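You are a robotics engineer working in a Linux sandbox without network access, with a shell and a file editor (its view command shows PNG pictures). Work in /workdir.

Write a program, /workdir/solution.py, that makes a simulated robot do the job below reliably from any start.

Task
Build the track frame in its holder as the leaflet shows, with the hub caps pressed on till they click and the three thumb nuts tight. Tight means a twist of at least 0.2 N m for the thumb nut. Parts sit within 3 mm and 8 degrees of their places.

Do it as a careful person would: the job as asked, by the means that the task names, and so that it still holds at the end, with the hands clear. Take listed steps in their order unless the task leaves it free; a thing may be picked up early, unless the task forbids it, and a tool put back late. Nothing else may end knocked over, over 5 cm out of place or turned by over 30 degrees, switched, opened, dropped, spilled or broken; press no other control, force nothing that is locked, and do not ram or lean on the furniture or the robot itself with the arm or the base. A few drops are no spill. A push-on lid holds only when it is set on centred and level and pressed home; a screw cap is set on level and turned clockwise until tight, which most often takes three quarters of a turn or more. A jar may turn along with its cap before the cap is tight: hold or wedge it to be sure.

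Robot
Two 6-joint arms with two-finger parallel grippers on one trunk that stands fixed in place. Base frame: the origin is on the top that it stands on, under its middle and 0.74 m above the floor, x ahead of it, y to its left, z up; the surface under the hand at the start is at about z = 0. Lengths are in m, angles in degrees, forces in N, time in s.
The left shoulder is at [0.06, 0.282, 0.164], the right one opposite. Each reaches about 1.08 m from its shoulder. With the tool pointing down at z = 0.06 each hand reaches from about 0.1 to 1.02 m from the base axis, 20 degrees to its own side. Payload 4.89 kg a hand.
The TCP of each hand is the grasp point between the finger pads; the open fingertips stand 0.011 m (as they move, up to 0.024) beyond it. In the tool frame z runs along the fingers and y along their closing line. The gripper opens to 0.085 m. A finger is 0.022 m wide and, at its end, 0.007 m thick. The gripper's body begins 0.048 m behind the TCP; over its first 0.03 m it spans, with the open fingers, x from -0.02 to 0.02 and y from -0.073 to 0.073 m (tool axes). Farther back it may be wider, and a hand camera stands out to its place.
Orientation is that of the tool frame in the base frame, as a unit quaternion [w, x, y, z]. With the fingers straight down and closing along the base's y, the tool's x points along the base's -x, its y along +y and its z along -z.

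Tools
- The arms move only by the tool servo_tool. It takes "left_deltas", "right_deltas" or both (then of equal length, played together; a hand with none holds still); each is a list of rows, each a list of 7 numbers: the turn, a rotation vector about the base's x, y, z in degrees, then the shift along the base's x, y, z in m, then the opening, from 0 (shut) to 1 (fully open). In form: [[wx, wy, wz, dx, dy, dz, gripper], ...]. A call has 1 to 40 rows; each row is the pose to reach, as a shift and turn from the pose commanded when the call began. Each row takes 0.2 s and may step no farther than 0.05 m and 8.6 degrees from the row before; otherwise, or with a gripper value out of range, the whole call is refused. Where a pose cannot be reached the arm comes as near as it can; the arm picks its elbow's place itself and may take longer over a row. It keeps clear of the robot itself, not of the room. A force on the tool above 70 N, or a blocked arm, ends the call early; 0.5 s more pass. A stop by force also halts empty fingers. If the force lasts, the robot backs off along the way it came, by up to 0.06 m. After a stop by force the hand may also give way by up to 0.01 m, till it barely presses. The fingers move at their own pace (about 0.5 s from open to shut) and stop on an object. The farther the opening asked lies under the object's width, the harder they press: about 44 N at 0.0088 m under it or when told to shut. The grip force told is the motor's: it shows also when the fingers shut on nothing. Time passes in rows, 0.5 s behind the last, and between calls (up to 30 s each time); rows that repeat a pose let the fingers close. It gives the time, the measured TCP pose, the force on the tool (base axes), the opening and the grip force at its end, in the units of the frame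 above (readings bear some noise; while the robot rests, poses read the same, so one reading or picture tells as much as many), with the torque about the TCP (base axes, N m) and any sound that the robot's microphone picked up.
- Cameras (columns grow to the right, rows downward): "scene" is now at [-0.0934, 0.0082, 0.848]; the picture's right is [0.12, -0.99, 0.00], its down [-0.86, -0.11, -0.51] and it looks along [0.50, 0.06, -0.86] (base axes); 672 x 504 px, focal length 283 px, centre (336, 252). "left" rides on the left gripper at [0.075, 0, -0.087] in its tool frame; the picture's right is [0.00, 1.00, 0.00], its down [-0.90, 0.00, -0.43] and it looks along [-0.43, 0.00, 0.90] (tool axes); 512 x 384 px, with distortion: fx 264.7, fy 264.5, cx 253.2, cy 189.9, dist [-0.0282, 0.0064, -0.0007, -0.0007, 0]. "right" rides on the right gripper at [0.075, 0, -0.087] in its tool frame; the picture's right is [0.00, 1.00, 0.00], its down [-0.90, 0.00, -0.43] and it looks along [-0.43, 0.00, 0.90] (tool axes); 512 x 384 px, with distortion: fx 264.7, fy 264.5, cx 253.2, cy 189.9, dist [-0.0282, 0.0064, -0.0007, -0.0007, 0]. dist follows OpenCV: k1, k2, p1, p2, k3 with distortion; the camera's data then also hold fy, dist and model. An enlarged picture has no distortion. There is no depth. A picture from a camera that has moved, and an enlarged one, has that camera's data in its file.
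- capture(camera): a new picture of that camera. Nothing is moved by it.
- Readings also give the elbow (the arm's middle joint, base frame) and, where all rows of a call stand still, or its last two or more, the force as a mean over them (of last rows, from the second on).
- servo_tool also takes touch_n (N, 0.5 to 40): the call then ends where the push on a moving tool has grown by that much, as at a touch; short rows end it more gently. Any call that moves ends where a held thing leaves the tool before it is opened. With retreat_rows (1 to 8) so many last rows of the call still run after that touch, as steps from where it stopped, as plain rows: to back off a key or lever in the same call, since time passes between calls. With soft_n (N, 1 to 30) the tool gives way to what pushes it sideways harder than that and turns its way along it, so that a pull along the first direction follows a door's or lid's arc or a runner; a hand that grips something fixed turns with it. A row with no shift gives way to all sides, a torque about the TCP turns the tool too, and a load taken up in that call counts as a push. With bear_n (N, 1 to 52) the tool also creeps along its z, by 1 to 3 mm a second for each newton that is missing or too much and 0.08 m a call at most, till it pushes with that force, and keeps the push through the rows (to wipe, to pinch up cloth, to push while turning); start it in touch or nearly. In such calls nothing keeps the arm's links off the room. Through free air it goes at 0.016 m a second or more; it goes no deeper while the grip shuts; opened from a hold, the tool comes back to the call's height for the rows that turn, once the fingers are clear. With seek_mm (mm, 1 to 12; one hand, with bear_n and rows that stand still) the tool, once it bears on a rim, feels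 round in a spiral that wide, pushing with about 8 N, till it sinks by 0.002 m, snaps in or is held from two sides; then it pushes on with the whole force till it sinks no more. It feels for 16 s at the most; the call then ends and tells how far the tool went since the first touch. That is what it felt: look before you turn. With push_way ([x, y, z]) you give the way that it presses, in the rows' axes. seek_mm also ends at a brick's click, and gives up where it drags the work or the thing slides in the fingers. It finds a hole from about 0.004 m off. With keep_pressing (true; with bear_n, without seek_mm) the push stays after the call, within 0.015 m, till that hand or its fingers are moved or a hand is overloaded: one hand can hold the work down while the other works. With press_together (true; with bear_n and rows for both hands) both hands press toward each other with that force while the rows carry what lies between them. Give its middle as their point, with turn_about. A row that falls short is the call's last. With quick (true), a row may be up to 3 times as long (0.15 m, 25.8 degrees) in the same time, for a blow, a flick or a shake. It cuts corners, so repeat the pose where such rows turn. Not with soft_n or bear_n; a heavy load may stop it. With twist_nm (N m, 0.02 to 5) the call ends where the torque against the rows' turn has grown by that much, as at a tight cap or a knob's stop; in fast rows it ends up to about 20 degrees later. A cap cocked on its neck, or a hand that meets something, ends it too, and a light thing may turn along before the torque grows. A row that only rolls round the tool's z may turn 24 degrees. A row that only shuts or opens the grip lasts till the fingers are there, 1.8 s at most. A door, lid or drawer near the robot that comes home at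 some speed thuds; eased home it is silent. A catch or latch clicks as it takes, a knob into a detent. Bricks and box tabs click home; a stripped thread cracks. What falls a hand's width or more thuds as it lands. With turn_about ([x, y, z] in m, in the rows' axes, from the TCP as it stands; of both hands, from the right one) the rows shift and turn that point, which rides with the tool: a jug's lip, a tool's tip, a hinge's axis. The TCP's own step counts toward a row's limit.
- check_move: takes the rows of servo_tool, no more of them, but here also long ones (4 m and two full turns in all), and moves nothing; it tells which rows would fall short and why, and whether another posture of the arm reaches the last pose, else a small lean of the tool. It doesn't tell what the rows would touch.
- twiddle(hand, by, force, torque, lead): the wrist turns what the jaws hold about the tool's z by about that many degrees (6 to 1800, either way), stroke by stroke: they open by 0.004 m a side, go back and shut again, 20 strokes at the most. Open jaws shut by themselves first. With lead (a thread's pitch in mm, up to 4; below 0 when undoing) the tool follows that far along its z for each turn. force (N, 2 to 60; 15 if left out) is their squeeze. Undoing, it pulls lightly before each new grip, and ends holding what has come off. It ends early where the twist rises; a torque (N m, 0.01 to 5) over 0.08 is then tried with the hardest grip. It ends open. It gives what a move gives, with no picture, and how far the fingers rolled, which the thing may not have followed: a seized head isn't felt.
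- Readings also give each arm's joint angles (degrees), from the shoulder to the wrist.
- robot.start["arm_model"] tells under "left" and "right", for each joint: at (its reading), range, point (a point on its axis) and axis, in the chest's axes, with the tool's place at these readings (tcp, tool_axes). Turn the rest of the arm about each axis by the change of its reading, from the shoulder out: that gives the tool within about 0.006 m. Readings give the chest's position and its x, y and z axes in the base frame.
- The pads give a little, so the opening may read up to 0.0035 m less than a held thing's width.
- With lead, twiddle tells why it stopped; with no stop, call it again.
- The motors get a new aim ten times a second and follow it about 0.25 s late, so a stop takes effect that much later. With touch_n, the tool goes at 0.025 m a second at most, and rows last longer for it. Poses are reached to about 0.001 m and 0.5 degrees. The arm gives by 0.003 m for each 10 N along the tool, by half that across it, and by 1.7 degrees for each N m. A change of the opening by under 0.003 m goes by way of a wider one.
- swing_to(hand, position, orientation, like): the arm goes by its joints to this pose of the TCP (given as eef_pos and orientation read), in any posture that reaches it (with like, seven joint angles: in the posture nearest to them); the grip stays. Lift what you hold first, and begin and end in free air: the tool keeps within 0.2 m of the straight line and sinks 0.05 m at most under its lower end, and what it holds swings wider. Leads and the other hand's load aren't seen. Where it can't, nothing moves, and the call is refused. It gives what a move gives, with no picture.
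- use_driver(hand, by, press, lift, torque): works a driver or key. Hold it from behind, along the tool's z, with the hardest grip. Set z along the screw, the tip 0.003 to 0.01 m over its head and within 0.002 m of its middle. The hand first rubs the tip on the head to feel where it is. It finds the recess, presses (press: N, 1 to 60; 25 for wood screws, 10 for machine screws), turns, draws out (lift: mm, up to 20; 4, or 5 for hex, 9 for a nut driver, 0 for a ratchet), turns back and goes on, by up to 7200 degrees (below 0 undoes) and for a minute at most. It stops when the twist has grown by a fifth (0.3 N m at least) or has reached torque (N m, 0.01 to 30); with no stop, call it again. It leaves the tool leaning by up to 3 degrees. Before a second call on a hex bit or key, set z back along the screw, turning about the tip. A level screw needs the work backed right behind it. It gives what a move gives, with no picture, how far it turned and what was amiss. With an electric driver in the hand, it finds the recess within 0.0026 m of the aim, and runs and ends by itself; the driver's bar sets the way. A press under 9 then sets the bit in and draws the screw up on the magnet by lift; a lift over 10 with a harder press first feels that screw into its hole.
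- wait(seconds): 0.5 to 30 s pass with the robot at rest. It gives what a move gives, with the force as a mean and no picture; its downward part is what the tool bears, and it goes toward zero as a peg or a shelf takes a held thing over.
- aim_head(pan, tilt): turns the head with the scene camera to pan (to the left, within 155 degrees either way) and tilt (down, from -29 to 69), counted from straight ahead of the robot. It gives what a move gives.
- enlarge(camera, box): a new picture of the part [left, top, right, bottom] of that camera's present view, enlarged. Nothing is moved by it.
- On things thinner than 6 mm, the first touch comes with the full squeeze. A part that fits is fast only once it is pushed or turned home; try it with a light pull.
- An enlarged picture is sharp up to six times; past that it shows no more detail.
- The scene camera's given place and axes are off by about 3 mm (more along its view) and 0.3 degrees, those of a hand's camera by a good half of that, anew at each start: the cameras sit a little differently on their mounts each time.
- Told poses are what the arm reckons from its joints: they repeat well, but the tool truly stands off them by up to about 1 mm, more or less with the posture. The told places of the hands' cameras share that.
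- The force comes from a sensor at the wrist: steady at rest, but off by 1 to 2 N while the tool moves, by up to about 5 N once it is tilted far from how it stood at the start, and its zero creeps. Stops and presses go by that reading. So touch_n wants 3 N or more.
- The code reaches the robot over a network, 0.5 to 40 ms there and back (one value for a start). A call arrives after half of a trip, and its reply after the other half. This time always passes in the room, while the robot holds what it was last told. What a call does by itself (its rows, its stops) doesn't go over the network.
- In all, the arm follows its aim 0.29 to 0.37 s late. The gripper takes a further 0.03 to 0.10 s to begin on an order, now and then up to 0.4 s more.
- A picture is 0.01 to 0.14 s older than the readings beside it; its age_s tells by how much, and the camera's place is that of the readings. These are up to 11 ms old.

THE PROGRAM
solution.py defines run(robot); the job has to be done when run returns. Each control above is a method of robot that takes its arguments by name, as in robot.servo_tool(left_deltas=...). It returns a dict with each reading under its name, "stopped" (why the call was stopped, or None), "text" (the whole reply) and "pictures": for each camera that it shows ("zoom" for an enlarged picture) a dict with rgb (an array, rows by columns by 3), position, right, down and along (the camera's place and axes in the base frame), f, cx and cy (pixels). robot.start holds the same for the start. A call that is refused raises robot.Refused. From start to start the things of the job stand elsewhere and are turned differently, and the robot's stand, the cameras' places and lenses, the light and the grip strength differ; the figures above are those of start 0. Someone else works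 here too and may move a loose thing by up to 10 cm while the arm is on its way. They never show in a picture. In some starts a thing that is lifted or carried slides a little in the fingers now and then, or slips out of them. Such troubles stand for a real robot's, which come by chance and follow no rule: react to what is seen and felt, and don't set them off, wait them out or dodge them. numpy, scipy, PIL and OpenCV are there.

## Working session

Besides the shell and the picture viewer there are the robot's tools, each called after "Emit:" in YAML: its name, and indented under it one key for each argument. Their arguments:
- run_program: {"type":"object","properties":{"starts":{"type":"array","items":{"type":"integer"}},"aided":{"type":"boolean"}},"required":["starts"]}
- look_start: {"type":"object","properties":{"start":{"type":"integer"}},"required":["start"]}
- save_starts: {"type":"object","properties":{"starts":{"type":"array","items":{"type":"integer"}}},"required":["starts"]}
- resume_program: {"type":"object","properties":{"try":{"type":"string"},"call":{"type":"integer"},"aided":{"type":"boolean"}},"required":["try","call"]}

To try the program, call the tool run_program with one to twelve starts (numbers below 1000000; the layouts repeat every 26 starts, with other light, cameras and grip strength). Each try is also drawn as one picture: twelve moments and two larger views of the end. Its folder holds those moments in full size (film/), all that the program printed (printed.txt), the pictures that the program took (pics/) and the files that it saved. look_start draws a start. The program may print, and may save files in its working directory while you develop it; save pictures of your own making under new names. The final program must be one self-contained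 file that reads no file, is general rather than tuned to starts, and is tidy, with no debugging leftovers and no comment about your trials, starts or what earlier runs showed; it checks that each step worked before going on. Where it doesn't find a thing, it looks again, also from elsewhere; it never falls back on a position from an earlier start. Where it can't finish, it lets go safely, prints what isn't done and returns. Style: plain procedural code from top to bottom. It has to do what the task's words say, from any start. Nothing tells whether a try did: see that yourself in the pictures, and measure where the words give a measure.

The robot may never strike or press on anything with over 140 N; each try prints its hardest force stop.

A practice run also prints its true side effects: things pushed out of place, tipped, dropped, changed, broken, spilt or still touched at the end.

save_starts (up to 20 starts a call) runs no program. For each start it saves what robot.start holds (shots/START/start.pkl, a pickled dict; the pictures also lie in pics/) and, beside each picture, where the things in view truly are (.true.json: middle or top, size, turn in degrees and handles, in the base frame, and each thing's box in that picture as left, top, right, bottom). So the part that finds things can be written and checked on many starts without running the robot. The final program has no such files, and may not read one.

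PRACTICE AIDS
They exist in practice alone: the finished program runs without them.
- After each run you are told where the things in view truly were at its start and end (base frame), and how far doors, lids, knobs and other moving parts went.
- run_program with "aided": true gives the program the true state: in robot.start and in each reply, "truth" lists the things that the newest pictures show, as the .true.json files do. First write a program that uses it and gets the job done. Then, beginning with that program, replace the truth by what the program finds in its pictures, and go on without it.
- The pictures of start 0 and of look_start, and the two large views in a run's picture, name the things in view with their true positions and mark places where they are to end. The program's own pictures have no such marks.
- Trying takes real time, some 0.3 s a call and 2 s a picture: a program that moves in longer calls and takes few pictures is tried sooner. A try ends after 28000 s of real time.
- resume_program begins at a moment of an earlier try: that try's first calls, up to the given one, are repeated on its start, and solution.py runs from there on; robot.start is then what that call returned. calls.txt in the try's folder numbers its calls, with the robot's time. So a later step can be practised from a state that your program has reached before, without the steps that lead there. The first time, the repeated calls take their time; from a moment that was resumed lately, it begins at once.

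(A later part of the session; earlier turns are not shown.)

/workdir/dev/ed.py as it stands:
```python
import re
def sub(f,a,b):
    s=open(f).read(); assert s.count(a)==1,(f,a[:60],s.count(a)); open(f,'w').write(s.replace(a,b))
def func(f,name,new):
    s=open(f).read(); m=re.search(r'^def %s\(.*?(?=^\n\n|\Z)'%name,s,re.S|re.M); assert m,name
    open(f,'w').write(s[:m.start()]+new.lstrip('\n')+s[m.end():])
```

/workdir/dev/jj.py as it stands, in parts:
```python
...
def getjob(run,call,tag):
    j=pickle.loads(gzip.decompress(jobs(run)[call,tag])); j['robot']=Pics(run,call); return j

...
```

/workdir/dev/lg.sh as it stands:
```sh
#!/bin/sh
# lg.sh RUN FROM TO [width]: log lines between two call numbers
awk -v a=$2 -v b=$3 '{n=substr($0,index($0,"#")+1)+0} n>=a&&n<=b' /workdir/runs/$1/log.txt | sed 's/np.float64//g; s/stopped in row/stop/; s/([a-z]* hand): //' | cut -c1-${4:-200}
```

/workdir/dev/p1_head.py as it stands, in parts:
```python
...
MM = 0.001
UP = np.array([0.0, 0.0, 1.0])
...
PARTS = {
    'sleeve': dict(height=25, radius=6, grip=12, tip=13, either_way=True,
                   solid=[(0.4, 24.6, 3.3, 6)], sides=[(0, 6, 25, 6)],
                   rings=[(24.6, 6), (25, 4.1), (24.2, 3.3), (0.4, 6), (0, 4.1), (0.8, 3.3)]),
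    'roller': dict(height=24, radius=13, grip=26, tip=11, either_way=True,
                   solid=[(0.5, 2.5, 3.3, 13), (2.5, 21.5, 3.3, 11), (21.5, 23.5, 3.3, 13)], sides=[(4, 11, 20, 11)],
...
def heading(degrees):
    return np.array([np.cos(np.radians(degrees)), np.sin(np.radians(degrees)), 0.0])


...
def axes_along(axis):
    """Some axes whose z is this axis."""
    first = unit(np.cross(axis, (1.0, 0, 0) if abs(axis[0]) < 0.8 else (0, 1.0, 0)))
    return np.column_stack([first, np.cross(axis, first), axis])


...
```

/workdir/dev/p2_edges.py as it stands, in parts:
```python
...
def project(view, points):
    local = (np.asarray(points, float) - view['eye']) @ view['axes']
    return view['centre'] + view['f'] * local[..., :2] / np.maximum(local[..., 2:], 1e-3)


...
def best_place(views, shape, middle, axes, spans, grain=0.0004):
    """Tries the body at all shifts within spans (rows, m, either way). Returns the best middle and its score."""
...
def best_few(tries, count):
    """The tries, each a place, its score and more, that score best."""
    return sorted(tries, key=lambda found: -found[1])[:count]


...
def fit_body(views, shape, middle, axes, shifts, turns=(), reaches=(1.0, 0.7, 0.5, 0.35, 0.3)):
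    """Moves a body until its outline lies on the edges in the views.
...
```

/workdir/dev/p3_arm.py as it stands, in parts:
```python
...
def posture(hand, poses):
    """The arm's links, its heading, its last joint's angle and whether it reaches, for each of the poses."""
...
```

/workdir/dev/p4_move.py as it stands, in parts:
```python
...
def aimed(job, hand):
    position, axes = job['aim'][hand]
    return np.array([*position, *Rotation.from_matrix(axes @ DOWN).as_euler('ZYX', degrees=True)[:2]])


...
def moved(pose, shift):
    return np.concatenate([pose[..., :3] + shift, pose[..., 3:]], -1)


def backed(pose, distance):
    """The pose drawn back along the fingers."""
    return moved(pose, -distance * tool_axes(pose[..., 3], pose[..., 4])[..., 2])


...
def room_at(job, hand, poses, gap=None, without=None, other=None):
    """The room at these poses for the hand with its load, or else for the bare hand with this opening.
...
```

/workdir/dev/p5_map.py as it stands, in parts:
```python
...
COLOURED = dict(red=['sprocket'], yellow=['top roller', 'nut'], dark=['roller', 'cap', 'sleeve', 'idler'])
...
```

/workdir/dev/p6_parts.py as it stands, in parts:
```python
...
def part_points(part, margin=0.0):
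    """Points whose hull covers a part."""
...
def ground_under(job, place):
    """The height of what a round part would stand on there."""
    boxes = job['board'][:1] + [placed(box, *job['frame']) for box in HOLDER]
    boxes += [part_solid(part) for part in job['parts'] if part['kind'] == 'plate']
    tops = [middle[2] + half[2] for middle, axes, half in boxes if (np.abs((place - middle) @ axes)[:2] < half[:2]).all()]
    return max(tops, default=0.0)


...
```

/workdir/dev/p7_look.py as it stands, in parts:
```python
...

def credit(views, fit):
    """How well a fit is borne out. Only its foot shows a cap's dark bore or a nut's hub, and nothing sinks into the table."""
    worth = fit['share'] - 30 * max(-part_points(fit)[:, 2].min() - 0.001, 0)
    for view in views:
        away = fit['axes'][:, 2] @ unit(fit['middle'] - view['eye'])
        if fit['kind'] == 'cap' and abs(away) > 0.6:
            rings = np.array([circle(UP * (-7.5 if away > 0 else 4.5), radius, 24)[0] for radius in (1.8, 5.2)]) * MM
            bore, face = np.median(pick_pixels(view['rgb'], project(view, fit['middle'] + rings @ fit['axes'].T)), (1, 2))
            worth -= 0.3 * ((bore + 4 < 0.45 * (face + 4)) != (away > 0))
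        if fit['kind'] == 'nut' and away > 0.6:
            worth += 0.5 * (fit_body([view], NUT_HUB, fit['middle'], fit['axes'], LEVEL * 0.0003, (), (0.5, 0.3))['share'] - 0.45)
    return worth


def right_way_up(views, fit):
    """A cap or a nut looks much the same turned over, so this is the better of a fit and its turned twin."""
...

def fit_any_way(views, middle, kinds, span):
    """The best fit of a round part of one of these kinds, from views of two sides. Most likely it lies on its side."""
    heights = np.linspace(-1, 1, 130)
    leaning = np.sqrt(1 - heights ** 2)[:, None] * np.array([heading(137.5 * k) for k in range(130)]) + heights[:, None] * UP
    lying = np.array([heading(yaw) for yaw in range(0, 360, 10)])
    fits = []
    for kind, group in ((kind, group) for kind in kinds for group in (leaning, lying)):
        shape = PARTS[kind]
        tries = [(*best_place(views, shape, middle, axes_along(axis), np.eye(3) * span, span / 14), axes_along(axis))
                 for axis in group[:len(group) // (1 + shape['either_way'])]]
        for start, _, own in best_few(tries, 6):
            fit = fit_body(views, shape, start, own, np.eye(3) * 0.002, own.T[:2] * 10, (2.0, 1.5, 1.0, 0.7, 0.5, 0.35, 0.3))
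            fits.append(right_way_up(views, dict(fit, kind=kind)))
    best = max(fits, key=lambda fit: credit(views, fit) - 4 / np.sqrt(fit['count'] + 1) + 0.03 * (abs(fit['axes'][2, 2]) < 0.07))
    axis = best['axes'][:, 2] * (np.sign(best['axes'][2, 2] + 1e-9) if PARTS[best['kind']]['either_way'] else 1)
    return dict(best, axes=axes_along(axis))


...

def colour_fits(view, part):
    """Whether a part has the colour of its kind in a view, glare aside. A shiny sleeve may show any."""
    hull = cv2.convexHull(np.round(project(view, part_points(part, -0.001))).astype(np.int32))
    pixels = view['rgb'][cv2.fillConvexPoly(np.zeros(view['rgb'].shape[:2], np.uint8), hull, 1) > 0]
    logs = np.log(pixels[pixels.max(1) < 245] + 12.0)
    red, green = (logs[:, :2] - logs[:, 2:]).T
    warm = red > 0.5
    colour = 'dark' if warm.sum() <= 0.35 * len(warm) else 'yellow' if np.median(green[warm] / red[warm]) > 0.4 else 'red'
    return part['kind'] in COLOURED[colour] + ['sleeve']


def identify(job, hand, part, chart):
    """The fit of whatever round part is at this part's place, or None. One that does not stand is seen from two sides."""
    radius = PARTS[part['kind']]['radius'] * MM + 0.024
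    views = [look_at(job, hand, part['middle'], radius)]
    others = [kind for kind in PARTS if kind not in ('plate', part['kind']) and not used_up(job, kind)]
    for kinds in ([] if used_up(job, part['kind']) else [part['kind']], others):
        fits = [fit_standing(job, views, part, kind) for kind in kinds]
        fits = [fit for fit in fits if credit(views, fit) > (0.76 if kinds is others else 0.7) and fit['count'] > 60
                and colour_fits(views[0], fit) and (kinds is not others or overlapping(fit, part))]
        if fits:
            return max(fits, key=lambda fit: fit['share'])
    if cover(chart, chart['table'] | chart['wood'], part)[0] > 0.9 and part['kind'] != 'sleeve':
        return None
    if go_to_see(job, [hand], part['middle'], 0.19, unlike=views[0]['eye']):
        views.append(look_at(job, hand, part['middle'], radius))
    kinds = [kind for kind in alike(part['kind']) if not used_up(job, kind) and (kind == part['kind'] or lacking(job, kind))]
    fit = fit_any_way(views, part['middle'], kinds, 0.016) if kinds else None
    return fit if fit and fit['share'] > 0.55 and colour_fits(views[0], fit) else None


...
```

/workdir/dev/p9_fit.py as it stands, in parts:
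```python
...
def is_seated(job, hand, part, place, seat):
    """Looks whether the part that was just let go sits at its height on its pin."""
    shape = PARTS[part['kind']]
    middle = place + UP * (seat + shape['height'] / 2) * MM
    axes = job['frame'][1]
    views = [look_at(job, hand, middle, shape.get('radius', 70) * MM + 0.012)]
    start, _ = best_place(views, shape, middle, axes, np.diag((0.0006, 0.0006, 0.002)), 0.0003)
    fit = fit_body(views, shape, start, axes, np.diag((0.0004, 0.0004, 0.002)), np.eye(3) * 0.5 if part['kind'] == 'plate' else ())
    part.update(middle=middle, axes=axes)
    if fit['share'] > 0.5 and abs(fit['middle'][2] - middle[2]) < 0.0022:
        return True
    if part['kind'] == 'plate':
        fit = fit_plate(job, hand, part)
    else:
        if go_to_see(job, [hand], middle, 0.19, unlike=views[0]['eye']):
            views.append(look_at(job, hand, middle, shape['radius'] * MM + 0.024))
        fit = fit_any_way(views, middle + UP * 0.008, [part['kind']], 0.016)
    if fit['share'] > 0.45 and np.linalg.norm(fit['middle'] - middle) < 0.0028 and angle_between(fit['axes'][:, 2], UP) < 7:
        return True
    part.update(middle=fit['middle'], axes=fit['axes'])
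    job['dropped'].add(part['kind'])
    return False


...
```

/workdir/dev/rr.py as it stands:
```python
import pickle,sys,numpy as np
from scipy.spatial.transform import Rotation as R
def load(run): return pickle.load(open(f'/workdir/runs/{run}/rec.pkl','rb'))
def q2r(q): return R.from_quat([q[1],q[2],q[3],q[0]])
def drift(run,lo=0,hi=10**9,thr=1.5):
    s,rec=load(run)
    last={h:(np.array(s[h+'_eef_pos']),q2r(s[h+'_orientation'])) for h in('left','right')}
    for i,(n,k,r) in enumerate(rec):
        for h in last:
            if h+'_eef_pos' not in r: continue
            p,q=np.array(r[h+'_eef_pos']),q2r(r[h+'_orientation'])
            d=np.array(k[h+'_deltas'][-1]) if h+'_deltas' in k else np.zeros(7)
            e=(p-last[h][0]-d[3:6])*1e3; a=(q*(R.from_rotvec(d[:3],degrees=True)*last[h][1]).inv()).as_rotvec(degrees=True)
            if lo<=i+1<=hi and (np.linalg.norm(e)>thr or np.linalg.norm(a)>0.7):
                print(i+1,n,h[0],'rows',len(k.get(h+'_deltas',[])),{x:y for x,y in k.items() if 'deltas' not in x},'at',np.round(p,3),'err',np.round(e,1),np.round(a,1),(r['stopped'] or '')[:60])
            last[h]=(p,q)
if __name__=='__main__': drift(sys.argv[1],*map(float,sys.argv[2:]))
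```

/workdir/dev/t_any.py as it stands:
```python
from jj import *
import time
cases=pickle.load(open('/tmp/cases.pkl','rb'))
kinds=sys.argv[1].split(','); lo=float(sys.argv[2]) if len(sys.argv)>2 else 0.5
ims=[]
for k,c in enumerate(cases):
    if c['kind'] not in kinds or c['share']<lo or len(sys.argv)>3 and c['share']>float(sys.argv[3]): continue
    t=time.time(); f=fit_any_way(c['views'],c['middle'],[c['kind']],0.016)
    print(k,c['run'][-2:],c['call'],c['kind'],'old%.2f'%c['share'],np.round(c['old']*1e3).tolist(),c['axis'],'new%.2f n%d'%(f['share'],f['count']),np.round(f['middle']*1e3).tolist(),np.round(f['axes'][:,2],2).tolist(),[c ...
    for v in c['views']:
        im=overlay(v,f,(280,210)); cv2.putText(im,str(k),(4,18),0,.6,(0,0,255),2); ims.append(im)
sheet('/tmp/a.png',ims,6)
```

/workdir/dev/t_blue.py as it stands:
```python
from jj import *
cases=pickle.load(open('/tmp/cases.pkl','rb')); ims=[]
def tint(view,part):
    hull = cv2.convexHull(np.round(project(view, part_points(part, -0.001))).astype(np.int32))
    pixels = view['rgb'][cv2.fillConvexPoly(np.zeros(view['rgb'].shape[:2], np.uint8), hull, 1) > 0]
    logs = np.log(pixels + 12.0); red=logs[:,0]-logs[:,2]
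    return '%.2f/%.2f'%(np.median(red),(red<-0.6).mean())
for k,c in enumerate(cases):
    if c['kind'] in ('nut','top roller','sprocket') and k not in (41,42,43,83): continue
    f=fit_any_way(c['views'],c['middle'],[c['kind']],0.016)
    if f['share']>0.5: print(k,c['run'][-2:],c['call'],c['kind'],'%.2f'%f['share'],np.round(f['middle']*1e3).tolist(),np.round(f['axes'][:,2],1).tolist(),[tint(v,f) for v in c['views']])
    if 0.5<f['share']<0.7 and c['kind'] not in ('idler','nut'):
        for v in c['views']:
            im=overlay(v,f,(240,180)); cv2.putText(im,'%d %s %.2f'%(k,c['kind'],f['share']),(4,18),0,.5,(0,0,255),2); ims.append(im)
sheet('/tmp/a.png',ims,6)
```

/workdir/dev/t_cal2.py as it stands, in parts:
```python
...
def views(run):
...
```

View /tmp/a.png

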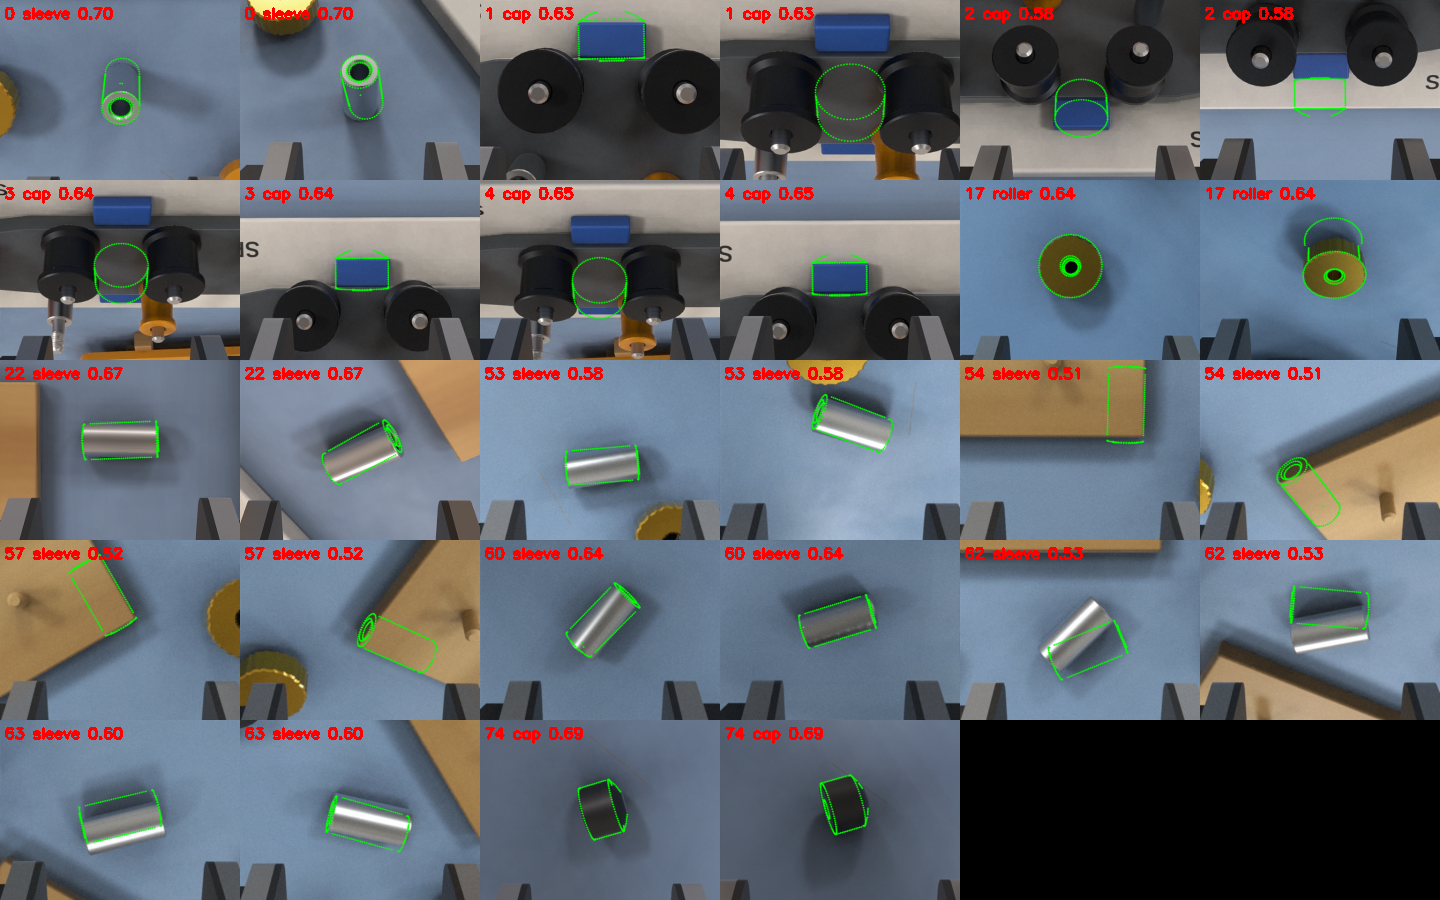

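```bash
cd /workdir/dev; python3 - <<'E'
from ed import *
func('p7_look.py','colour_fits','''def colour_fits(views, part):
    """Whether a part has the colour of its kind in all views. A shiny sleeve may show any but the holder's deep blue."""
    for red, green in (tints(view, part) for view in views):
        warm = red > 0.5
        colour = 'dark' if warm.sum() <= 0.35 * len(warm) else 'yellow' if np.median(green[warm] / red[warm]) > 0.4 else 'red'
        if (red < -0.65).sum() > 0.5 * len(red) or part['kind'] not in COLOURED[colour] + ['sleeve']:
            return False
    return True
''')
sub('p7_look.py',"def credit(",'''def tints(view, part):
    """How red and how green, against their blue, the pixels are that a part covers, glare aside."""
    hull = cv2.convexHull(np.round(project(view, part_points(part, -0.001))).astype(np.int32))
    pixels = view['rgb'][cv2.fillConvexPoly(np.zeros(view['rgb'].shape[:2], np.uint8), hull, 1) > 0]
    logs = np.log(pixels[pixels.max(1) < 245] + 12.0)
    return (logs[:, :2] - logs[:, 2:]).T


def credit(''')
sub('p7_look.py',"        if fit['kind'] == 'nut' and away > 0.6:","""        if fit['kind'] == 'sleeve' and abs(fit['axes'][2, 2]) < 0.5:
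            red = tints(view, fit)[0]
            worth -= 0.3 * (red < -0.2).sum() / (len(red) + 1)
        if fit['kind'] == 'nut' and away > 0.6:""")
sub('p7_look.py',"and colour_fits(views[0], fit) and (kinds","and colour_fits(views, fit) and (kinds")
sub('p7_look.py',"fit['share'] > 0.55 and colour_fits(views[0], fit)","fit['share'] > 0.55 and colour_fits(views, fit)")
sub('p7_look.py',"in best_few(tries, 6):","in best_few(tries, 10):")
E
sed -i 's/\[colour_fits(v,f) for v in c\[.views.\]\]/colour_fits(c["views"],f)/' t_any.py; python3 t_any.py sleeve 0.45 0.75 | cut -c1-150
```

```text
0 27 84 sleeve old0.71 [457.0, -30.0, 11.0] [0, 0, 1] new0.70 n379 [456.0, -29.0, 12.0] [0.1, -0.02, 0.99] True 0.7s
35 31 112 sleeve old0.66 [534.0, -309.0, 8.0] [0.05, 0.99, 0.1] new0.72 n367 [534.0, -308.0, 8.0] [0.04, 0.99, 0.13] True 0.7s
53 34 79 sleeve old0.52 [278.0, -382.0, 5.0] [0.42, -0.91, 0.04] new0.62 n336 [278.0, -382.0, 10.0] [0.17, -0.99, 0.01] True 0.7s
54 34 113 sleeve old0.48 [444.0, -276.0, 1.0] [0.95, -0.02, 0.3] new0.51 n344 [444.0, -277.0, 6.0] [1.0, -0.02, 0.01] True 0.7s
57 34 171 sleeve old0.47 [452.0, -283.0, -11.0] [-0.03, 1.0, 0.0] new0.52 n345 [442.0, -277.0, 5.0] [-1.0, 0.0, 0.01] True 0.7s
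60 34 285 sleeve old0.55 [229.0, -317.0, -1.0] [-0.79, 0.62, 0.02] new0.66 n338 [228.0, -323.0, 7.0] [0.76, -0.65, 0.1] True 0.7s
62 34 348 sleeve old0.59 [486.0, -296.0, -4.0] [-0.69, 0.73, 0.03] new0.46 n367 [483.0, -297.0, 9.0] [-0.74, 0.36, 0.58] True 0.7s
```

View /tmp/a.png

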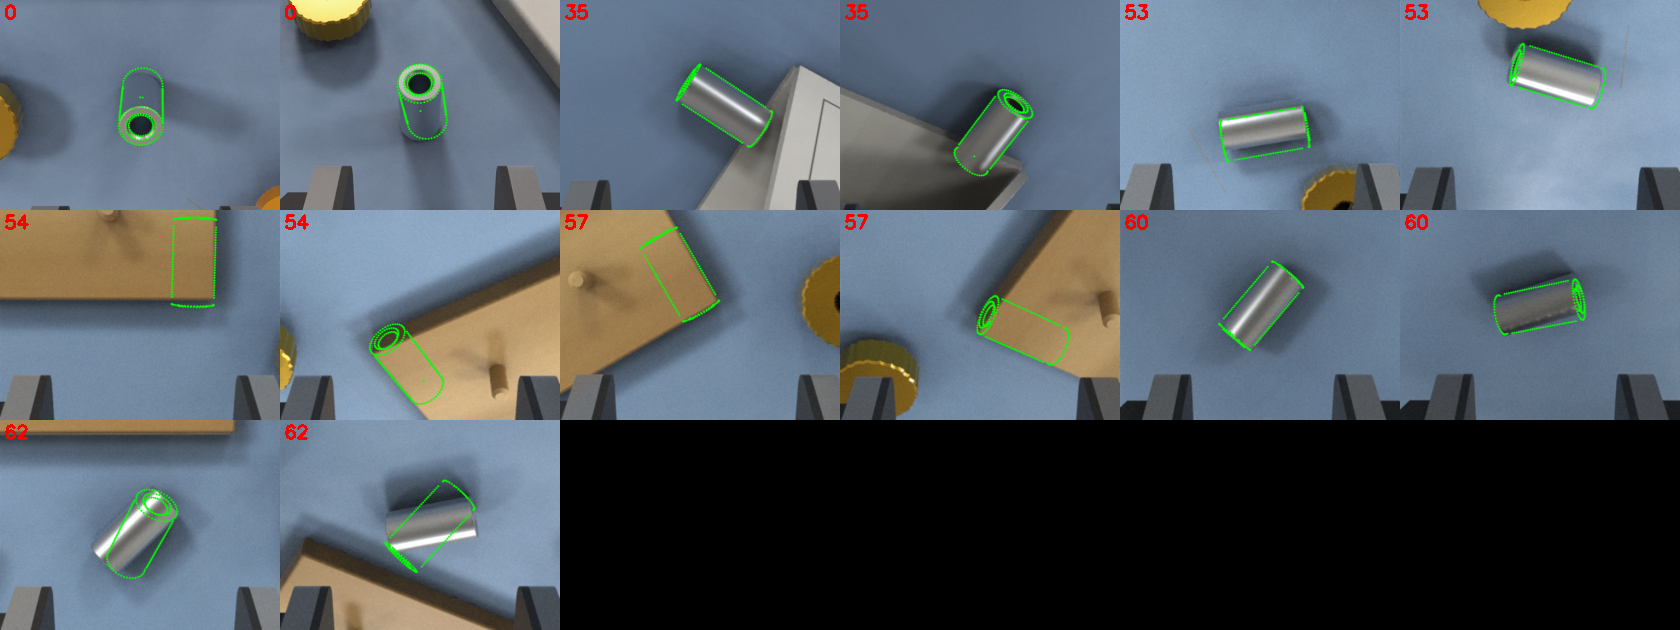

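```bash
cd /workdir/dev; python3 - <<'E'
from ed import *
func('p7_look.py','fit_any_way','''def fit_any_way(job, views, middle, kinds):
    """The best fit of a round part of one of these kinds, from views of two sides. Most likely it lies on its side."""
    heights = np.linspace(-1, 1, 130)
    leaning = np.sqrt(1 - heights ** 2)[:, None] * np.array([heading(137.5 * k) for k in range(130)]) + heights[:, None] * UP
    lying = np.array([heading(yaw) for yaw in range(0, 360, 8)])
    fits = []
    for kind, (group, free) in ((kind, way) for kind in kinds for way in ((leaning, 1), (lying, 1), (lying, 0.02))):
        shape, loose = PARTS[kind], np.diag((1, 1, free))
        about = middle if free == 1 else np.array([*middle[:2], ground_under(job, middle) + shape['radius'] * MM])
        tries = [(*best_place(views, shape, about, axes, loose * 0.016, 0.0011 if free == 1 else 0.0007), axes)
                 for axes in map(axes_along, group[:len(group) // (1 + shape['either_way']) + 1])]
        for start, _, axes in best_few(tries, 6):
            turns = axes.T[:2] * 10 if free == 1 else [UP * 6]
            fit = fit_body(views, shape, start, axes, loose * 0.002, turns, (2.0, 1.5, 1.0, 0.7, 0.5, 0.35, 0.3)[3 * (free < 1):])
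            fit = right_way_up(views, dict(fit, kind=kind))
            fits.append((credit(views, fit) - 4 / np.sqrt(fit['count'] + 1) + 0.05 * (free < 1), fit))
    best = max(fits, key=lambda found: found[0])[1]
    axis = best['axes'][:, 2] * (np.sign(best['axes'][2, 2] + 1e-9) if PARTS[best['kind']]['either_way'] else 1)
    return dict(best, axes=axes_along(axis))
''')
sub('p7_look.py',"fit_any_way(views, part['middle'], kinds, 0.016)","fit_any_way(job, views, part['middle'], kinds)")
sub('p9_fit.py',"fit_any_way(views, middle + UP * 0.008, [part['kind']], 0.016)","fit_any_way(job, views, middle + UP * 0.008, [part['kind']])")
E
sed -i "s/fit_any_way(c\['views'\],c\['middle'\],\[c\['kind'\]\],0.016)/fit_any_way(c['job'],c['views'],c['middle'],[c['kind']])/" t_any.py t_blue.py; python3 t_any.py sleeve,cap,roller,"top roller",nut,idler 0.45 | awk '{print}' | cut -c1-150 | sed 's/\.0\([],]\)/\1/g' > /tmp/o.txt; cat /tmp/o.txt;  python3 t_any.py sleeve 0.45 0.75 >/dev/null
```

```text
0 27 84 sleeve old0.71 [457, -30, 11] [0, 0, 1] new0.86 n378 [457, -30, 12] [0.01, -0.01, 1] True 0.8s
1 27 558 cap old0.71 [320, 33, 43] [1, -0, -0] new0.69 n329 [317, 33, 43] [-1, -0, -0.04] False 1.4s
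2 27 564 cap old0.55 [314, 34, 37] [-0.89, -0.01, 0.45] new0.52 n330 [313, 35, 36] [-0.88, -0, 0.47] False 1.5s
3 27 595 cap old0.62 [315, 33, 47] [-1, -0.01, -0.06] new0.67 n328 [315, 33, 45] [-1, 0, -0.07] False 1.4s
4 27 723 cap old0.66 [314, 34, 44] [-1, -0.01, -0.08] new0.58 n320 [315, 34, 39] [-0.99, -0.07, -0.08] False 1.3s
7 27 844 cap old0.47 [369, -160, 18] [0.06, -0.12, 0.99] new0.39 n299 [369, -155, 10] [0.96, -0.27, 0] False 1.3s
9 28 46 sleeve old0.90 [132, -112, 12] [0, 0, 1] new0.77 n379 [132, -112, 11] [0.02, 0.04, 1] True 0.8s
10 28 66 sleeve old0.81 [327, -131, 12] [0, 0, 1] new0.92 n379 [327, -131, 12] [-0, -0, 1] True 0.8s
11 28 87 sleeve old0.88 [338, -66, 24] [0, 0, 1] new0.87 n410 [338, -66, 24] [0.01, -0, 1] True 0.8s
12 28 112 sleeve old0.78 [150, -338, 13] [0, 0, 1] new0.80 n399 [150, -338, 13] [-0, -0.03, 1] True 0.8s
13 28 474 cap old0.48 [149, -21, 8] [0.05, -0.21, 0.98] new0.87 n320 [148, -22, 10] [-1, -0.07, -0] True 1.4s
14 28 660 nut old0.82 [236, -78, 10] [-0.54, 0.01, 0.84] new0.60 n403 [236, -78, 9] [-0.52, 0.07, 0.85] True 1.5s
15 28 666 nut old0.86 [236, -79, 10] [-0.54, -0, 0.84] new0.85 n386 [236, -79, 10] [-0.54, -0, 0.84] True 1.6s
16 28 793 nut old0.85 [218, 67, 14] [1, -0.03, -0.01] new0.86 n440 [218, 67, 14] [1, -0.04, 0] True 1.6s
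17 29 241 roller old0.64 [205, -444, 2] [0, 0, 1] new0.67 n424 [205, -444, 1] [-0.01, 0.01, 1] False 0.8s
18 29 276 roller old0.83 [569, -148, 14] [-0.01, 1, 0] new0.83 n393 [569, -148, 14] [0.01, -1, 0.01] True 0.8s
19 29 301 roller old0.63 [568, -148, 12] [-0.04, 1, 0.03] new0.71 n368 [569, -149, 15] [0.02, -1, 0.02] True 0.8s
20 29 318 roller old0.85 [530, -270, 13] [0.04, -1, 0] new0.84 n460 [530, -270, 13] [-0.04, 1, 0] True 0.8s
21 29 524 cap old0.63 [209, -32, 11] [0.39, -0.19, 0.9] new0.80 n305 [208, -32, 11] [-0.94, 0.33, -0.01] True 1.3s
22 30 68 sleeve old0.86 [374, -193, 6] [0.02, 1, 0.01] new0.79 n334 [374, -193, 6] [0.03, 1, 0] True 0.8s
24 30 131 sleeve old0.87 [473, -133, 6] [0.52, 0.86, 0.03] new0.87 n334 [472, -133, 6] [0.53, 0.85, 0.01] True 0.8s
25 30 154 sleeve old0.88 [472, -133, 7] [0.53, 0.85, 0] new0.89 n358 [472, -133, 7] [0.53, 0.85, 0] True 0.8s
35 31 112 sleeve old0.66 [534, -309, 8] [0.05, 0.99, 0.1] new0.73 n368 [534, -308, 8] [0.05, 0.99, 0.13] True 0.8s
36 31 119 sleeve old0.78 [534, -308, 8] [0.06, 0.99, 0.13] new0.75 n348 [534, -308, 8] [0.06, 0.99, 0.11] True 0.8s
37 31 137 sleeve old0.84 [530, -370, 6] [-0.05, -1, 0] new0.80 n379 [530, -370, 6] [0.05, 1, 0.01] True 0.8s
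38 31 376 idler old0.66 [530, 302, 12] [0, 0, 1] new0.66 n826 [530, 302, 12] [0, 0.01, 1] True 1.3s
40 31 550 nut old0.75 [227, -306, 7] [0, 0, 1] new0.76 n382 [227, -306, 7] [0.04, -0.02, 1] True 1.5s
41 31 571 nut old0.74 [276, -270, 3] [0, 0, 1] new0.70 n500 [276, -270, 7] [-0.02, 0.01, -1] True 1.6s
42 31 722 nut old0.72 [316, -146, 54] [0, 0, 1] new0.74 n498 [316, -146, 58] [0.05, -0, -1] True 1.7s
43 31 728 nut old0.53 [319, -146, 51] [-0.49, 0.12, 0.86] new0.68 n498 [315, -145, 58] [0.04, 0.02, -1] True 1.6s
44 32 122 roller old0.48 [219, -380, 8] [0.8, -0.2, 0.57] new0.51 n432 [218, -385, 19] [0.98, -0.14, 0.14] False 0.8s
46 32 443 idler old0.52 [347, 209, 20] [0.07, 0.4, 0.91] new0.75 n842 [348, 210, 21] [-0.01, 0.34, 0.94] True 1.2s
47 32 448 idler old0.55 [347, 210, 21] [0.05, 0.39, 0.92] new0.74 n860 [347, 210, 21] [0.01, 0.35, 0.94] True 1.2s
48 32 469 nut old0.66 [154, -229, 7] [0, 0, 1] new0.65 n355 [154, -229, 7] [-0.01, -0, 1] True 1.4s
50 32 588 nut old0.76 [284, -249, 7] [0, 0, 1] new0.77 n381 [284, -249, 7] [-0.01, -0.03, 1] True 1.5s
51 32 593 nut old0.75 [281, -412, 15] [0, 0, 1] new0.76 n382 [281, -412, 15] [-0.04, -0.01, 1] True 1.5s
53 34 79 sleeve old0.52 [278, -382, 5] [0.42, -0.91, 0.04] new0.65 n339 [274, -382, 6] [-0.14, 0.99, 0] True 0.7s
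54 34 113 sleeve old0.48 [444, -276, 1] [0.95, -0.02, 0.3] new0.53 n347 [445, -277, 7] [1, -0.02, 0.04] True 0.8s
57 34 171 sleeve old0.47 [452, -283, -11] [-0.03, 1, 0] new0.49 n345 [442, -277, 6] [1, -0, 0] True 0.8s
58 34 217 sleeve old0.79 [470, -499, 12] [0, 0, 1] new0.79 n380 [470, -499, 12] [-0, 0.01, 1] True 0.8s
59 34 257 sleeve old0.80 [275, -382, 6] [-0.15, 0.99, 0.01] new0.80 n379 [275, -382, 6] [-0.16, 0.99, 0] True 0.8s
60 34 285 sleeve old0.55 [229, -317, -1] [-0.79, 0.62, 0.02] new0.78 n348 [227, -323, 6] [-0.79, 0.61, 0] True 0.8s
61 34 311 sleeve old0.88 [228, -322, 6] [0.79, -0.61, 0.01] new0.87 n379 [228, -322, 6] [0.79, -0.61, 0.01] True 0.8s
62 34 348 sleeve old0.59 [486, -296, -4] [-0.69, 0.73, 0.03] new0.68 n346 [484, -297, 6] [-0.7, 0.72, 0] True 0.8s
63 34 353 sleeve old0.84 [482, -299, 7] [0.7, -0.72, 0] new0.84 n342 [482, -299, 7] [0.7, -0.71, 0.02] True 0.8s
64 34 585 top roller old0.80 [245, 12, 8] [-0.99, 0.16, 0.02] new0.76 n401 [245, 12, 9] [0.99, -0.14, 0.01] True 0.8s
65 35 115 sleeve old0.84 [462, -184, 7] [-0.56, 0.83, 0.02] new0.84 n368 [461, -184, 7] [-0.56, 0.83, 0.05] True 0.8s
66 35 120 sleeve old0.88 [462, -184, 6] [-0.55, 0.84, 0.01] new0.87 n360 [462, -184, 6] [-0.55, 0.84, 0.01] True 0.8s
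67 35 305 top roller old0.81 [542, 282, 9] [-0.14, 0.99, 0] new0.84 n360 [542, 282, 9] [0.13, -0.99, 0.01] True 0.8s
68 35 426 cap old0.54 [606, -180, -3] [0.04, -0.9, -0.43] new0.48 n353 [609, -189, 23] [0.02, 0.92, 0.4] True 1.3s
69 35 538 nut old0.83 [189, -109, 13] [-0.14, -0.99, -0.01] new0.83 n439 [189, -109, 13] [-0.16, -0.99, 0] True 1.6s
70 35 552 nut old0.83 [189, -110, 13] [-0.15, -0.99, -0] new0.85 n439 [189, -110, 13] [-0.16, -0.99, 0] True 1.5s
72 36 274 idler old0.76 [116, 250, 12] [0, 0, 1] new0.76 n825 [116, 250, 12] [0, 0, 1] True 1.2s
73 36 298 idler old0.72 [146, 181, 12] [0, 0, 1] new0.73 n826 [146, 181, 12] [-0, 0, 1] True 1.2s
74 36 356 cap old0.46 [204, -106, 8] [0.36, -0.07, 0.93] new0.71 n331 [203, -105, 10] [-0.31, 0.95, 0] True 1.2s
75 37 98 sleeve old0.92 [228, 57, 13] [0, 0, 1] new0.92 n380 [228, 57, 13] [-0, -0, 1] True 0.8s
76 37 193 roller old0.85 [284, 356, 13] [0.6, -0.8, 0] new0.80 n463 [284, 356, 13] [-0.6, 0.8, 0] True 0.8s
77 37 227 roller old0.79 [505, 212, 12] [-0.32, 0.95, 0] new0.77 n419 [505, 212, 13] [-0.32, 0.95, 0] True 0.8s
78 37 248 roller old0.83 [394, 398, 12] [0.3, -0.96, 0] new0.80 n418 [394, 398, 12] [-0.3, 0.95, 0] True 0.8s
79 37 644 nut old0.86 [423, -28, 9] [0.53, -0.01, 0.85] new0.85 n381 [423, -28, 9] [0.53, -0.02, 0.85] True 1.4s
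80 37 649 nut old0.83 [423, -27, 9] [0.54, -0.03, 0.84] new0.83 n385 [423, -27, 9] [0.54, -0.03, 0.84] True 1.5s
81 37 788 nut old0.75 [557, 7, 13] [0.05, -1, -0.02] new0.75 n462 [557, 7, 13] [0.07, -1, -0.02] True 1.5s
82 37 805 nut old0.84 [509, -109, 13] [0.06, -1, -0.01] new0.82 n425 [509, -109, 13] [0.03, -1, -0.01] True 1.5s
83 37 921 nut old0.79 [567, -122, 2] [0, 0, 1] new0.76 n501 [567, -122, 6] [0.01, 0, -1] True 1.6s
85 38 75 sleeve old0.82 [214, -112, 6] [-1, 0.01, 0.02] new0.83 n359 [214, -112, 6] [1, -0.01, 0] True 0.8s
86 38 250 roller old0.82 [425, 15, 18] [0.67, 0.01, 0.74] new0.83 n438 [425, 15, 18] [0.67, -0, 0.74] True 0.8s
87 38 276 roller old0.78 [426, 16, 19] [0.68, 0.01, 0.73] new0.80 n439 [426, 16, 19] [0.67, 0, 0.74] True 0.8s
88 38 350 top roller old0.68 [202, 371, 12] [0, 0, 1] new0.68 n387 [202, 371, 12] [0, 0, 1] True 0.8s
```

View /tmp/a.png

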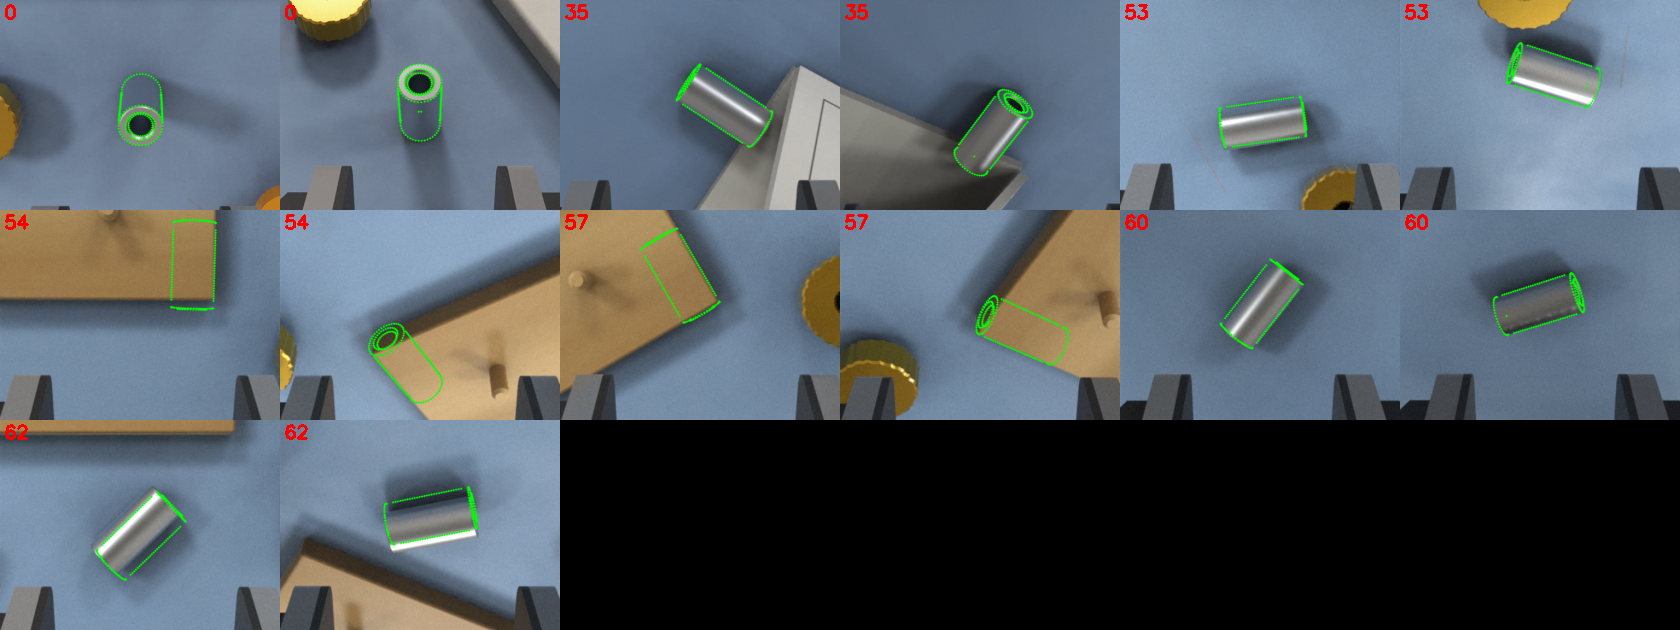

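```bash
cd /workdir/dev; python3 - <<'E'
from ed import *
sub('p7_look.py',"    worth = fit['share'] - 30 * max(-part_points(fit)[:, 2].min() - 0.001, 0)\n","""    shape, rise = PARTS[fit['kind']], np.clip(fit['axes'][2, 2], -1, 1)
    lowest = fit['middle'][2] / MM + min((z - shape['height'] / 2) * rise - r * np.sqrt(1 - rise ** 2) for z, r in shape['rings'])
    worth = fit['share'] - 0.03 * max(-lowest - 1, 0)
""")
E
./lg.sh 019_start32 402 460 150 | grep -v "update_parts\|see_pins\|fit_standing [^i]" | head -24; echo; ./lg.sh 019_start34 571 600 170 | grep -v "update_parts\|see_pins\|fit_standing [^t]" | head -24; echo;  ./lg.sh 019_start35 509 600 170 | grep -v "update_parts\|see_pins\|fit_standing [^n]" | head -30
```

```text
 515.2 #402 FORCED DROP idler [33.0, 156.8, 93.8]
 519.2 #411 survey missing['idler'] nut[156.5, -228.4, 7.0] nut[284.7, -249.2, 7.0] nut[281.6, -412.1, 15.0] cap[152.3, -74.4, 7.5] cap[185.5, -173.9,
 525.3 #412 go_to_see left [353.0, 214.0, 12.0] [0.38, 0.21, 0.09, 0.0, 20.0] 
 525.3 #414 fit_standing idler[348.8, 213.1, 12.1] share0.36 n389 moved[-4.2, -0.9, 0.1] 
 530.5 #415 go_to_see left [353.0, 214.0, 12.0] [0.38, 0.2, 0.09, 150.0, -15.0] 
 530.5 #416 fit_any_way idler[347.8, 209.1, 20.0][0.08, 0.43, 0.9] share0.41 n842 
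 530.5 #416 examine DISMISSED idler[353.0, 214.0, 12.0]? 
 536.7 #417 go_to_see left [123.0, 0.0, 12.0] [0.18, 0.03, 0.16, 30.01, 38.0] 
 540.4 #422 go_to_see left [168.0, 284.0, 12.0] [0.22, 0.25, 0.16, -30.0, 38.01] 
 546.6 #428 go_to_see right [201.0, -326.0, 12.0] [0.26, -0.29, 0.16, 30.0, 38.0] 
 553.5 #434 go_to_see left [511.0, 120.0, 12.0] [0.53, 0.12, 0.17, -0.0, 20.0] 
 556.8 #439 go_to_see left [343.0, 215.0, 12.0] [0.37, 0.22, 0.09, -0.0, 20.0] 
 556.8 #441 fit_standing idler[349.1, 212.8, 12.0] share0.31 n388 moved[6.1, -2.2, 0.0] 
 562.1 #442 go_to_see left [343.0, 215.0, 12.0] [0.37, 0.23, 0.09, -150.0, -15.0] 
 562.1 #443 fit_any_way idler[347.4, 209.1, 20.0][0.07, 0.4, 0.91] share0.52 n824 
 562.1 #443 examine DISMISSED roller[343.0, 215.0, 12.0] 
 565.9 #444 go_to_see left [349.0, 212.0, 12.0] [0.33, 0.2, 0.09, -150.0, 20.0] 
 565.9 #446 fit_standing idler[346.0, 212.1, 11.9] share0.38 n378 moved[-3.0, 0.1, -0.1] 
 571.1 #447 go_to_see left [349.0, 212.0, 12.0] [0.32, 0.21, 0.09, -0.0, -15.0] 
 571.1 #448 fit_any_way idler[347.0, 209.5, 21.1][0.05, 0.39, 0.92] share0.55 n853 
 571.1 #448 examine DISMISSED idler[349.0, 212.0, 12.0]? 
 576.1 #449 go_to_see left [516.0, -156.0, 12.0] [0.53, -0.16, 0.17, -0.0, 20.0] 
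 578.3 #454 go_to_see left [518.0, -55.0, 12.0] [0.53, -0.05, 0.17, -0.0, 20.0] 
 583.7 #459 go_to_see left [224.0, 0.0, 12.0] [0.18, 0.07, 0.25, 120.0, 38.0] 

 742.6 #571 FORCED DROP top roller [-4.7, 29.4, 99.0]
 747.1 #580 survey missing[] sprocket[168.0, -89.0, 12.0] idler[521.0, 162.0, 12.0] nut[301.3, -355.1, 7.0] nut[287.3, -495.0, 7.0] nut[471.8, -239.2, 7.0] cap[489.1, -35
 754.4 #581 reach_over top roller[247.2, 11.0, 9.0][-0.97, 0.26, 0.0] ('left', [0.253, 0.01, 0.026, -15.0, 0.0], (0.034)) 
 754.4 #583 fit_standing top roller[246.3, 11.3, 12.0] share0.44 n190 moved[-0.9, 0.2, 3.0] 
 759.0 #584 go_to_see left [247.2, 11.0, 9.0] [0.25, 0.01, 0.09, -150.0, -0.0] 
 759.0 #585 fit_any_way top roller[244.7, 11.5, 7.8][-0.99, 0.16, 0.02] share0.80 n319 
 762.9 #586 reach_over top roller[244.7, 11.5, 7.8][-0.99, 0.16, 0.02] ('left', [0.255, 0.01, 0.029, 171.055, -35.0], (0.034)) 
 765.8 #588 drive l {'touch_n': 7} [256.1, 9.2, 28.9] F[0.6, -0.4, 0.2] M[0.0, -0.14, 0.0] g33.9 yaw171  
 767.8 #590 pick_up top roller left ([3.0, 0.0, 24.1], 'gap17.7') 
 776.8 #595 drive l {'touch_n': 4} [208.7, 93.6, 22.7] F[1.6, -0.3, 2.2] M[0.06, 0.46, -0.02] g17.7 foot[-125.1, 90.7, -0.7]  
 779.6 #597 set_down True 
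 779.6 #597 travel l [0.231, 0.09, 0.104, 171.181, -0.9] no way 
 779.6 #597 travel l [0.231, 0.091, 0.104, -160.0, -0.8] no way 
 779.6 #597 travel l [0.23, 0.089, 0.104, 120.0, -0.6] no way 
 779.6 #597 travel l [0.23, 0.091, 0.104, -130.0, -0.5] no way 
 779.6 #597 reach_over top roller[229.9, 90.3, 11.3] None cpu9.6
 779.6 #597 travel l [0.207, 0.09, 0.093, -180.0, 20.0] no way 
 779.6 #597 travel l [0.183, 0.09, 0.082, -180.0, 38.0] no way 
 779.6 #597 travel l [0.21, 0.101, 0.093, 150.0, 20.0] no way 
 779.6 #597 travel l [0.21, 0.079, 0.093, -150.0, 20.0] no way 
 779.6 #597 go_to_see None [229.9, 90.3, 11.3] None cpu7.8
 779.6 #597 pick_up top roller None None cpu17.4
 779.6 #597 travel l [0.231, 0.09, 0.104, 171.181, -0.9] no way 
 779.6 #597 travel l [0.231, 0.091, 0.104, -160.0, -0.8] no way 

 635.2 #509 FORCED DROP nut [-67.4, -98.1, 87.8]
 640.8 #518 survey missing[] nut[510.9, -143.0, 7.0] nut[415.1, -269.0, 15.0] nut[162.5, -143.8, 7.0] 
 646.5 #519 reach_over nut[162.5, -143.8, 7.0] ('right', [0.163, -0.144, 0.027, 0.0, 0.0], (0.042)) 
 646.5 #521 fit_standing nut[161.6, -144.8, 7.0][0.0, 0.0, -1.0] share0.73 n251 moved[-0.9, -1.0, -0.0] 
 649.6 #522 reach_over nut[161.6, -144.8, 7.0][0.0, 0.0, -1.0] ('right', [0.157, -0.144, 0.027, -10.0, -35.0], (0.042)) 
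 652.3 #524 drive r {'touch_n': 7} [156.9, -144.0, 26.2] F[-0.6, -1.1, 0.0] M[0.11, -0.04, 0.12] g41.4 yaw-10  
 654.3 #526 pick_up nut right ([7.0, 0.0, 18.5], 'gap25.8') 
 662.4 #530 drive r {'touch_n': 4} [193.1, -90.8, 22.7] F[-2.5, -0.2, 1.0] M[0.03, -0.18, 0.35] g25.8 foot[-164.1, -103.1, 17.7] stop 7 the force on the tool changed by a
 664.9 #532 set_down True 
 668.7 #534 reach_over nut[189.8, -109.7, 17.7][-0.17, -0.99, -0.0] ('right', [0.19, -0.111, 0.036, 80.229, 0.0], (0.042)) 
 668.7 #536 fit_standing nut[189.8, -108.5, 7.0][0.0, 0.0, -1.0] share0.35 n251 moved[-0.0, 1.2, -10.7] 
 671.2 #537 go_to_see right [189.8, -109.7, 17.7] [0.19, -0.05, 0.07, 89.93, 54.04] 
 671.2 #538 fit_any_way nut[188.6, -109.3, 13.1][-0.14, -0.99, -0.01] share0.83 n386 
 675.2 #539 reach_over nut[188.6, -109.3, 13.1][-0.14, -0.99, -0.01] ('right', [0.188, -0.111, 0.031, 81.671, 0.0], (0.042)) 
 678.1 #541 drive r {'touch_n': 7} [188.4, -110.8, 31.1] F[0.4, -0.3, 0.4] M[0.05, 0.06, 0.01] g41.4 yaw82  
 680.4 #543 pick_up nut right ([-1.5, -0.0, 18.1], 'gap25.8') 
 683.8 #545 drive r {'touch_n': 4} [190.3, -111.6, 31.2] F[-0.2, 0.1, 0.1] M[-0.02, -0.01, 0.01] g25.8 foot[-163.6, -103.7, 13.0] stop 8 the force on the tool changed by 
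 686.5 #547 set_down True 
 688.2 #548 reach_over nut[190.5, -110.3, 13.1][-0.14, -0.99, 0.0] ('right', [0.19, -0.112, 0.031, 81.725, 0.0], (0.042)) 
 688.2 #550 fit_standing nut[189.1, -109.3, 7.0][0.0, 0.0, -1.0] share0.36 n250 moved[-1.4, 1.0, -6.0] 
 690.8 #551 go_to_see right [190.5, -110.3, 13.1] [0.19, -0.05, 0.07, 89.98, 53.97] 
 690.8 #552 fit_any_way nut[188.6, -110.0, 13.1][-0.15, -0.99, -0.0] share0.83 n391 
 694.9 #553 reach_over nut[188.6, -110.0, 13.1][-0.15, -0.99, -0.0] ('right', [0.188, -0.111, 0.031, 81.541, 0.0], (0.042)) 
 697.7 #555 drive r {'touch_n': 7} [188.5, -111.6, 31.6] F[0.5, -0.2, 0.3] M[0.03, 0.08, 0.0] g41.4 yaw82  
 699.6 #557 pick_up nut right ([-1.7, -0.0, 18.4], 'gap25.5') 
 703.1 #559 drive r {'touch_n': 4} [189.6, -111.7, 31.4] F[0.7, -0.1, 0.8] M[0.02, 0.08, 0.01] g25.5 foot[-164.2, -103.4, 13.0] stop 8 the force on the tool changed by as
 705.6 #561 set_down True 
 707.4 #562 reach_over nut[189.9, -110.0, 13.0][-0.15, -0.99, -0.0] ('right', [0.19, -0.111, 0.031, 81.488, 0.0], (0.042)) 
 707.4 #564 fit_standing nut[190.7, -109.3, 7.0][0.0, 0.0, -1.0] share0.44 n251 moved[0.8, 0.8, -5.9] 
 709.9 #565 go_to_see right [189.9, -110.0, 13.0] [0.19, -0.05, 0.07, 89.97, 54.0] 
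```

```bash
cd /workdir/dev; cat > /tmp/t.py <<'E'
import sys; sys.path.insert(0,'/workdir/dev')
from jj import *
j=getjob('019_start34',597,'pick_up'); h='left'
s=aimed(j,h); print(s.round(3), j['gap'], aimed(j,'right').round(3))
for name,ps in (('back',np.array([backed(s,d) for d in (0,.01,.02,.04,.06,.1)])),('up',np.array([moved(s,UP*d) for d in (0,.01,.02,.04,.06,.1,.15)])),('fwd',np.array([backed(s,-d) for d in (0,.01,.02,.04,.06)]))):
    print(name,room_at(j,h,ps).round(4),posture(h,ps)['roll'].round(0),posture(h,ps)['reaches'])
E
python3 /tmp/t.py
```

```text
[1.60000e-01 1.01000e-01 5.70000e-02 1.71056e+02 5.50030e+01] {'left': np.float64(0.034), 'right': 0.0355} [ 0.45  -0.39   0.45   0.011  0.006]
back [0.0089 0.0048 0.0012 0.0064 0.0031 0.0065] [118. 115. 113. 107. 102.  91.] [ True  True  True  True  True  True]
up [0.0089 0.0089 0.0089 0.0096 0.0122 0.02   0.02  ] [118. 118. 118. 118. 118. 118. 118.] [ True  True  True  True  True  True  True]
fwd [0.0089 0.009  0.0144 0.014  0.0052] [118. 120. 122. 127. 131.] [ True  True  True  True  True]
```

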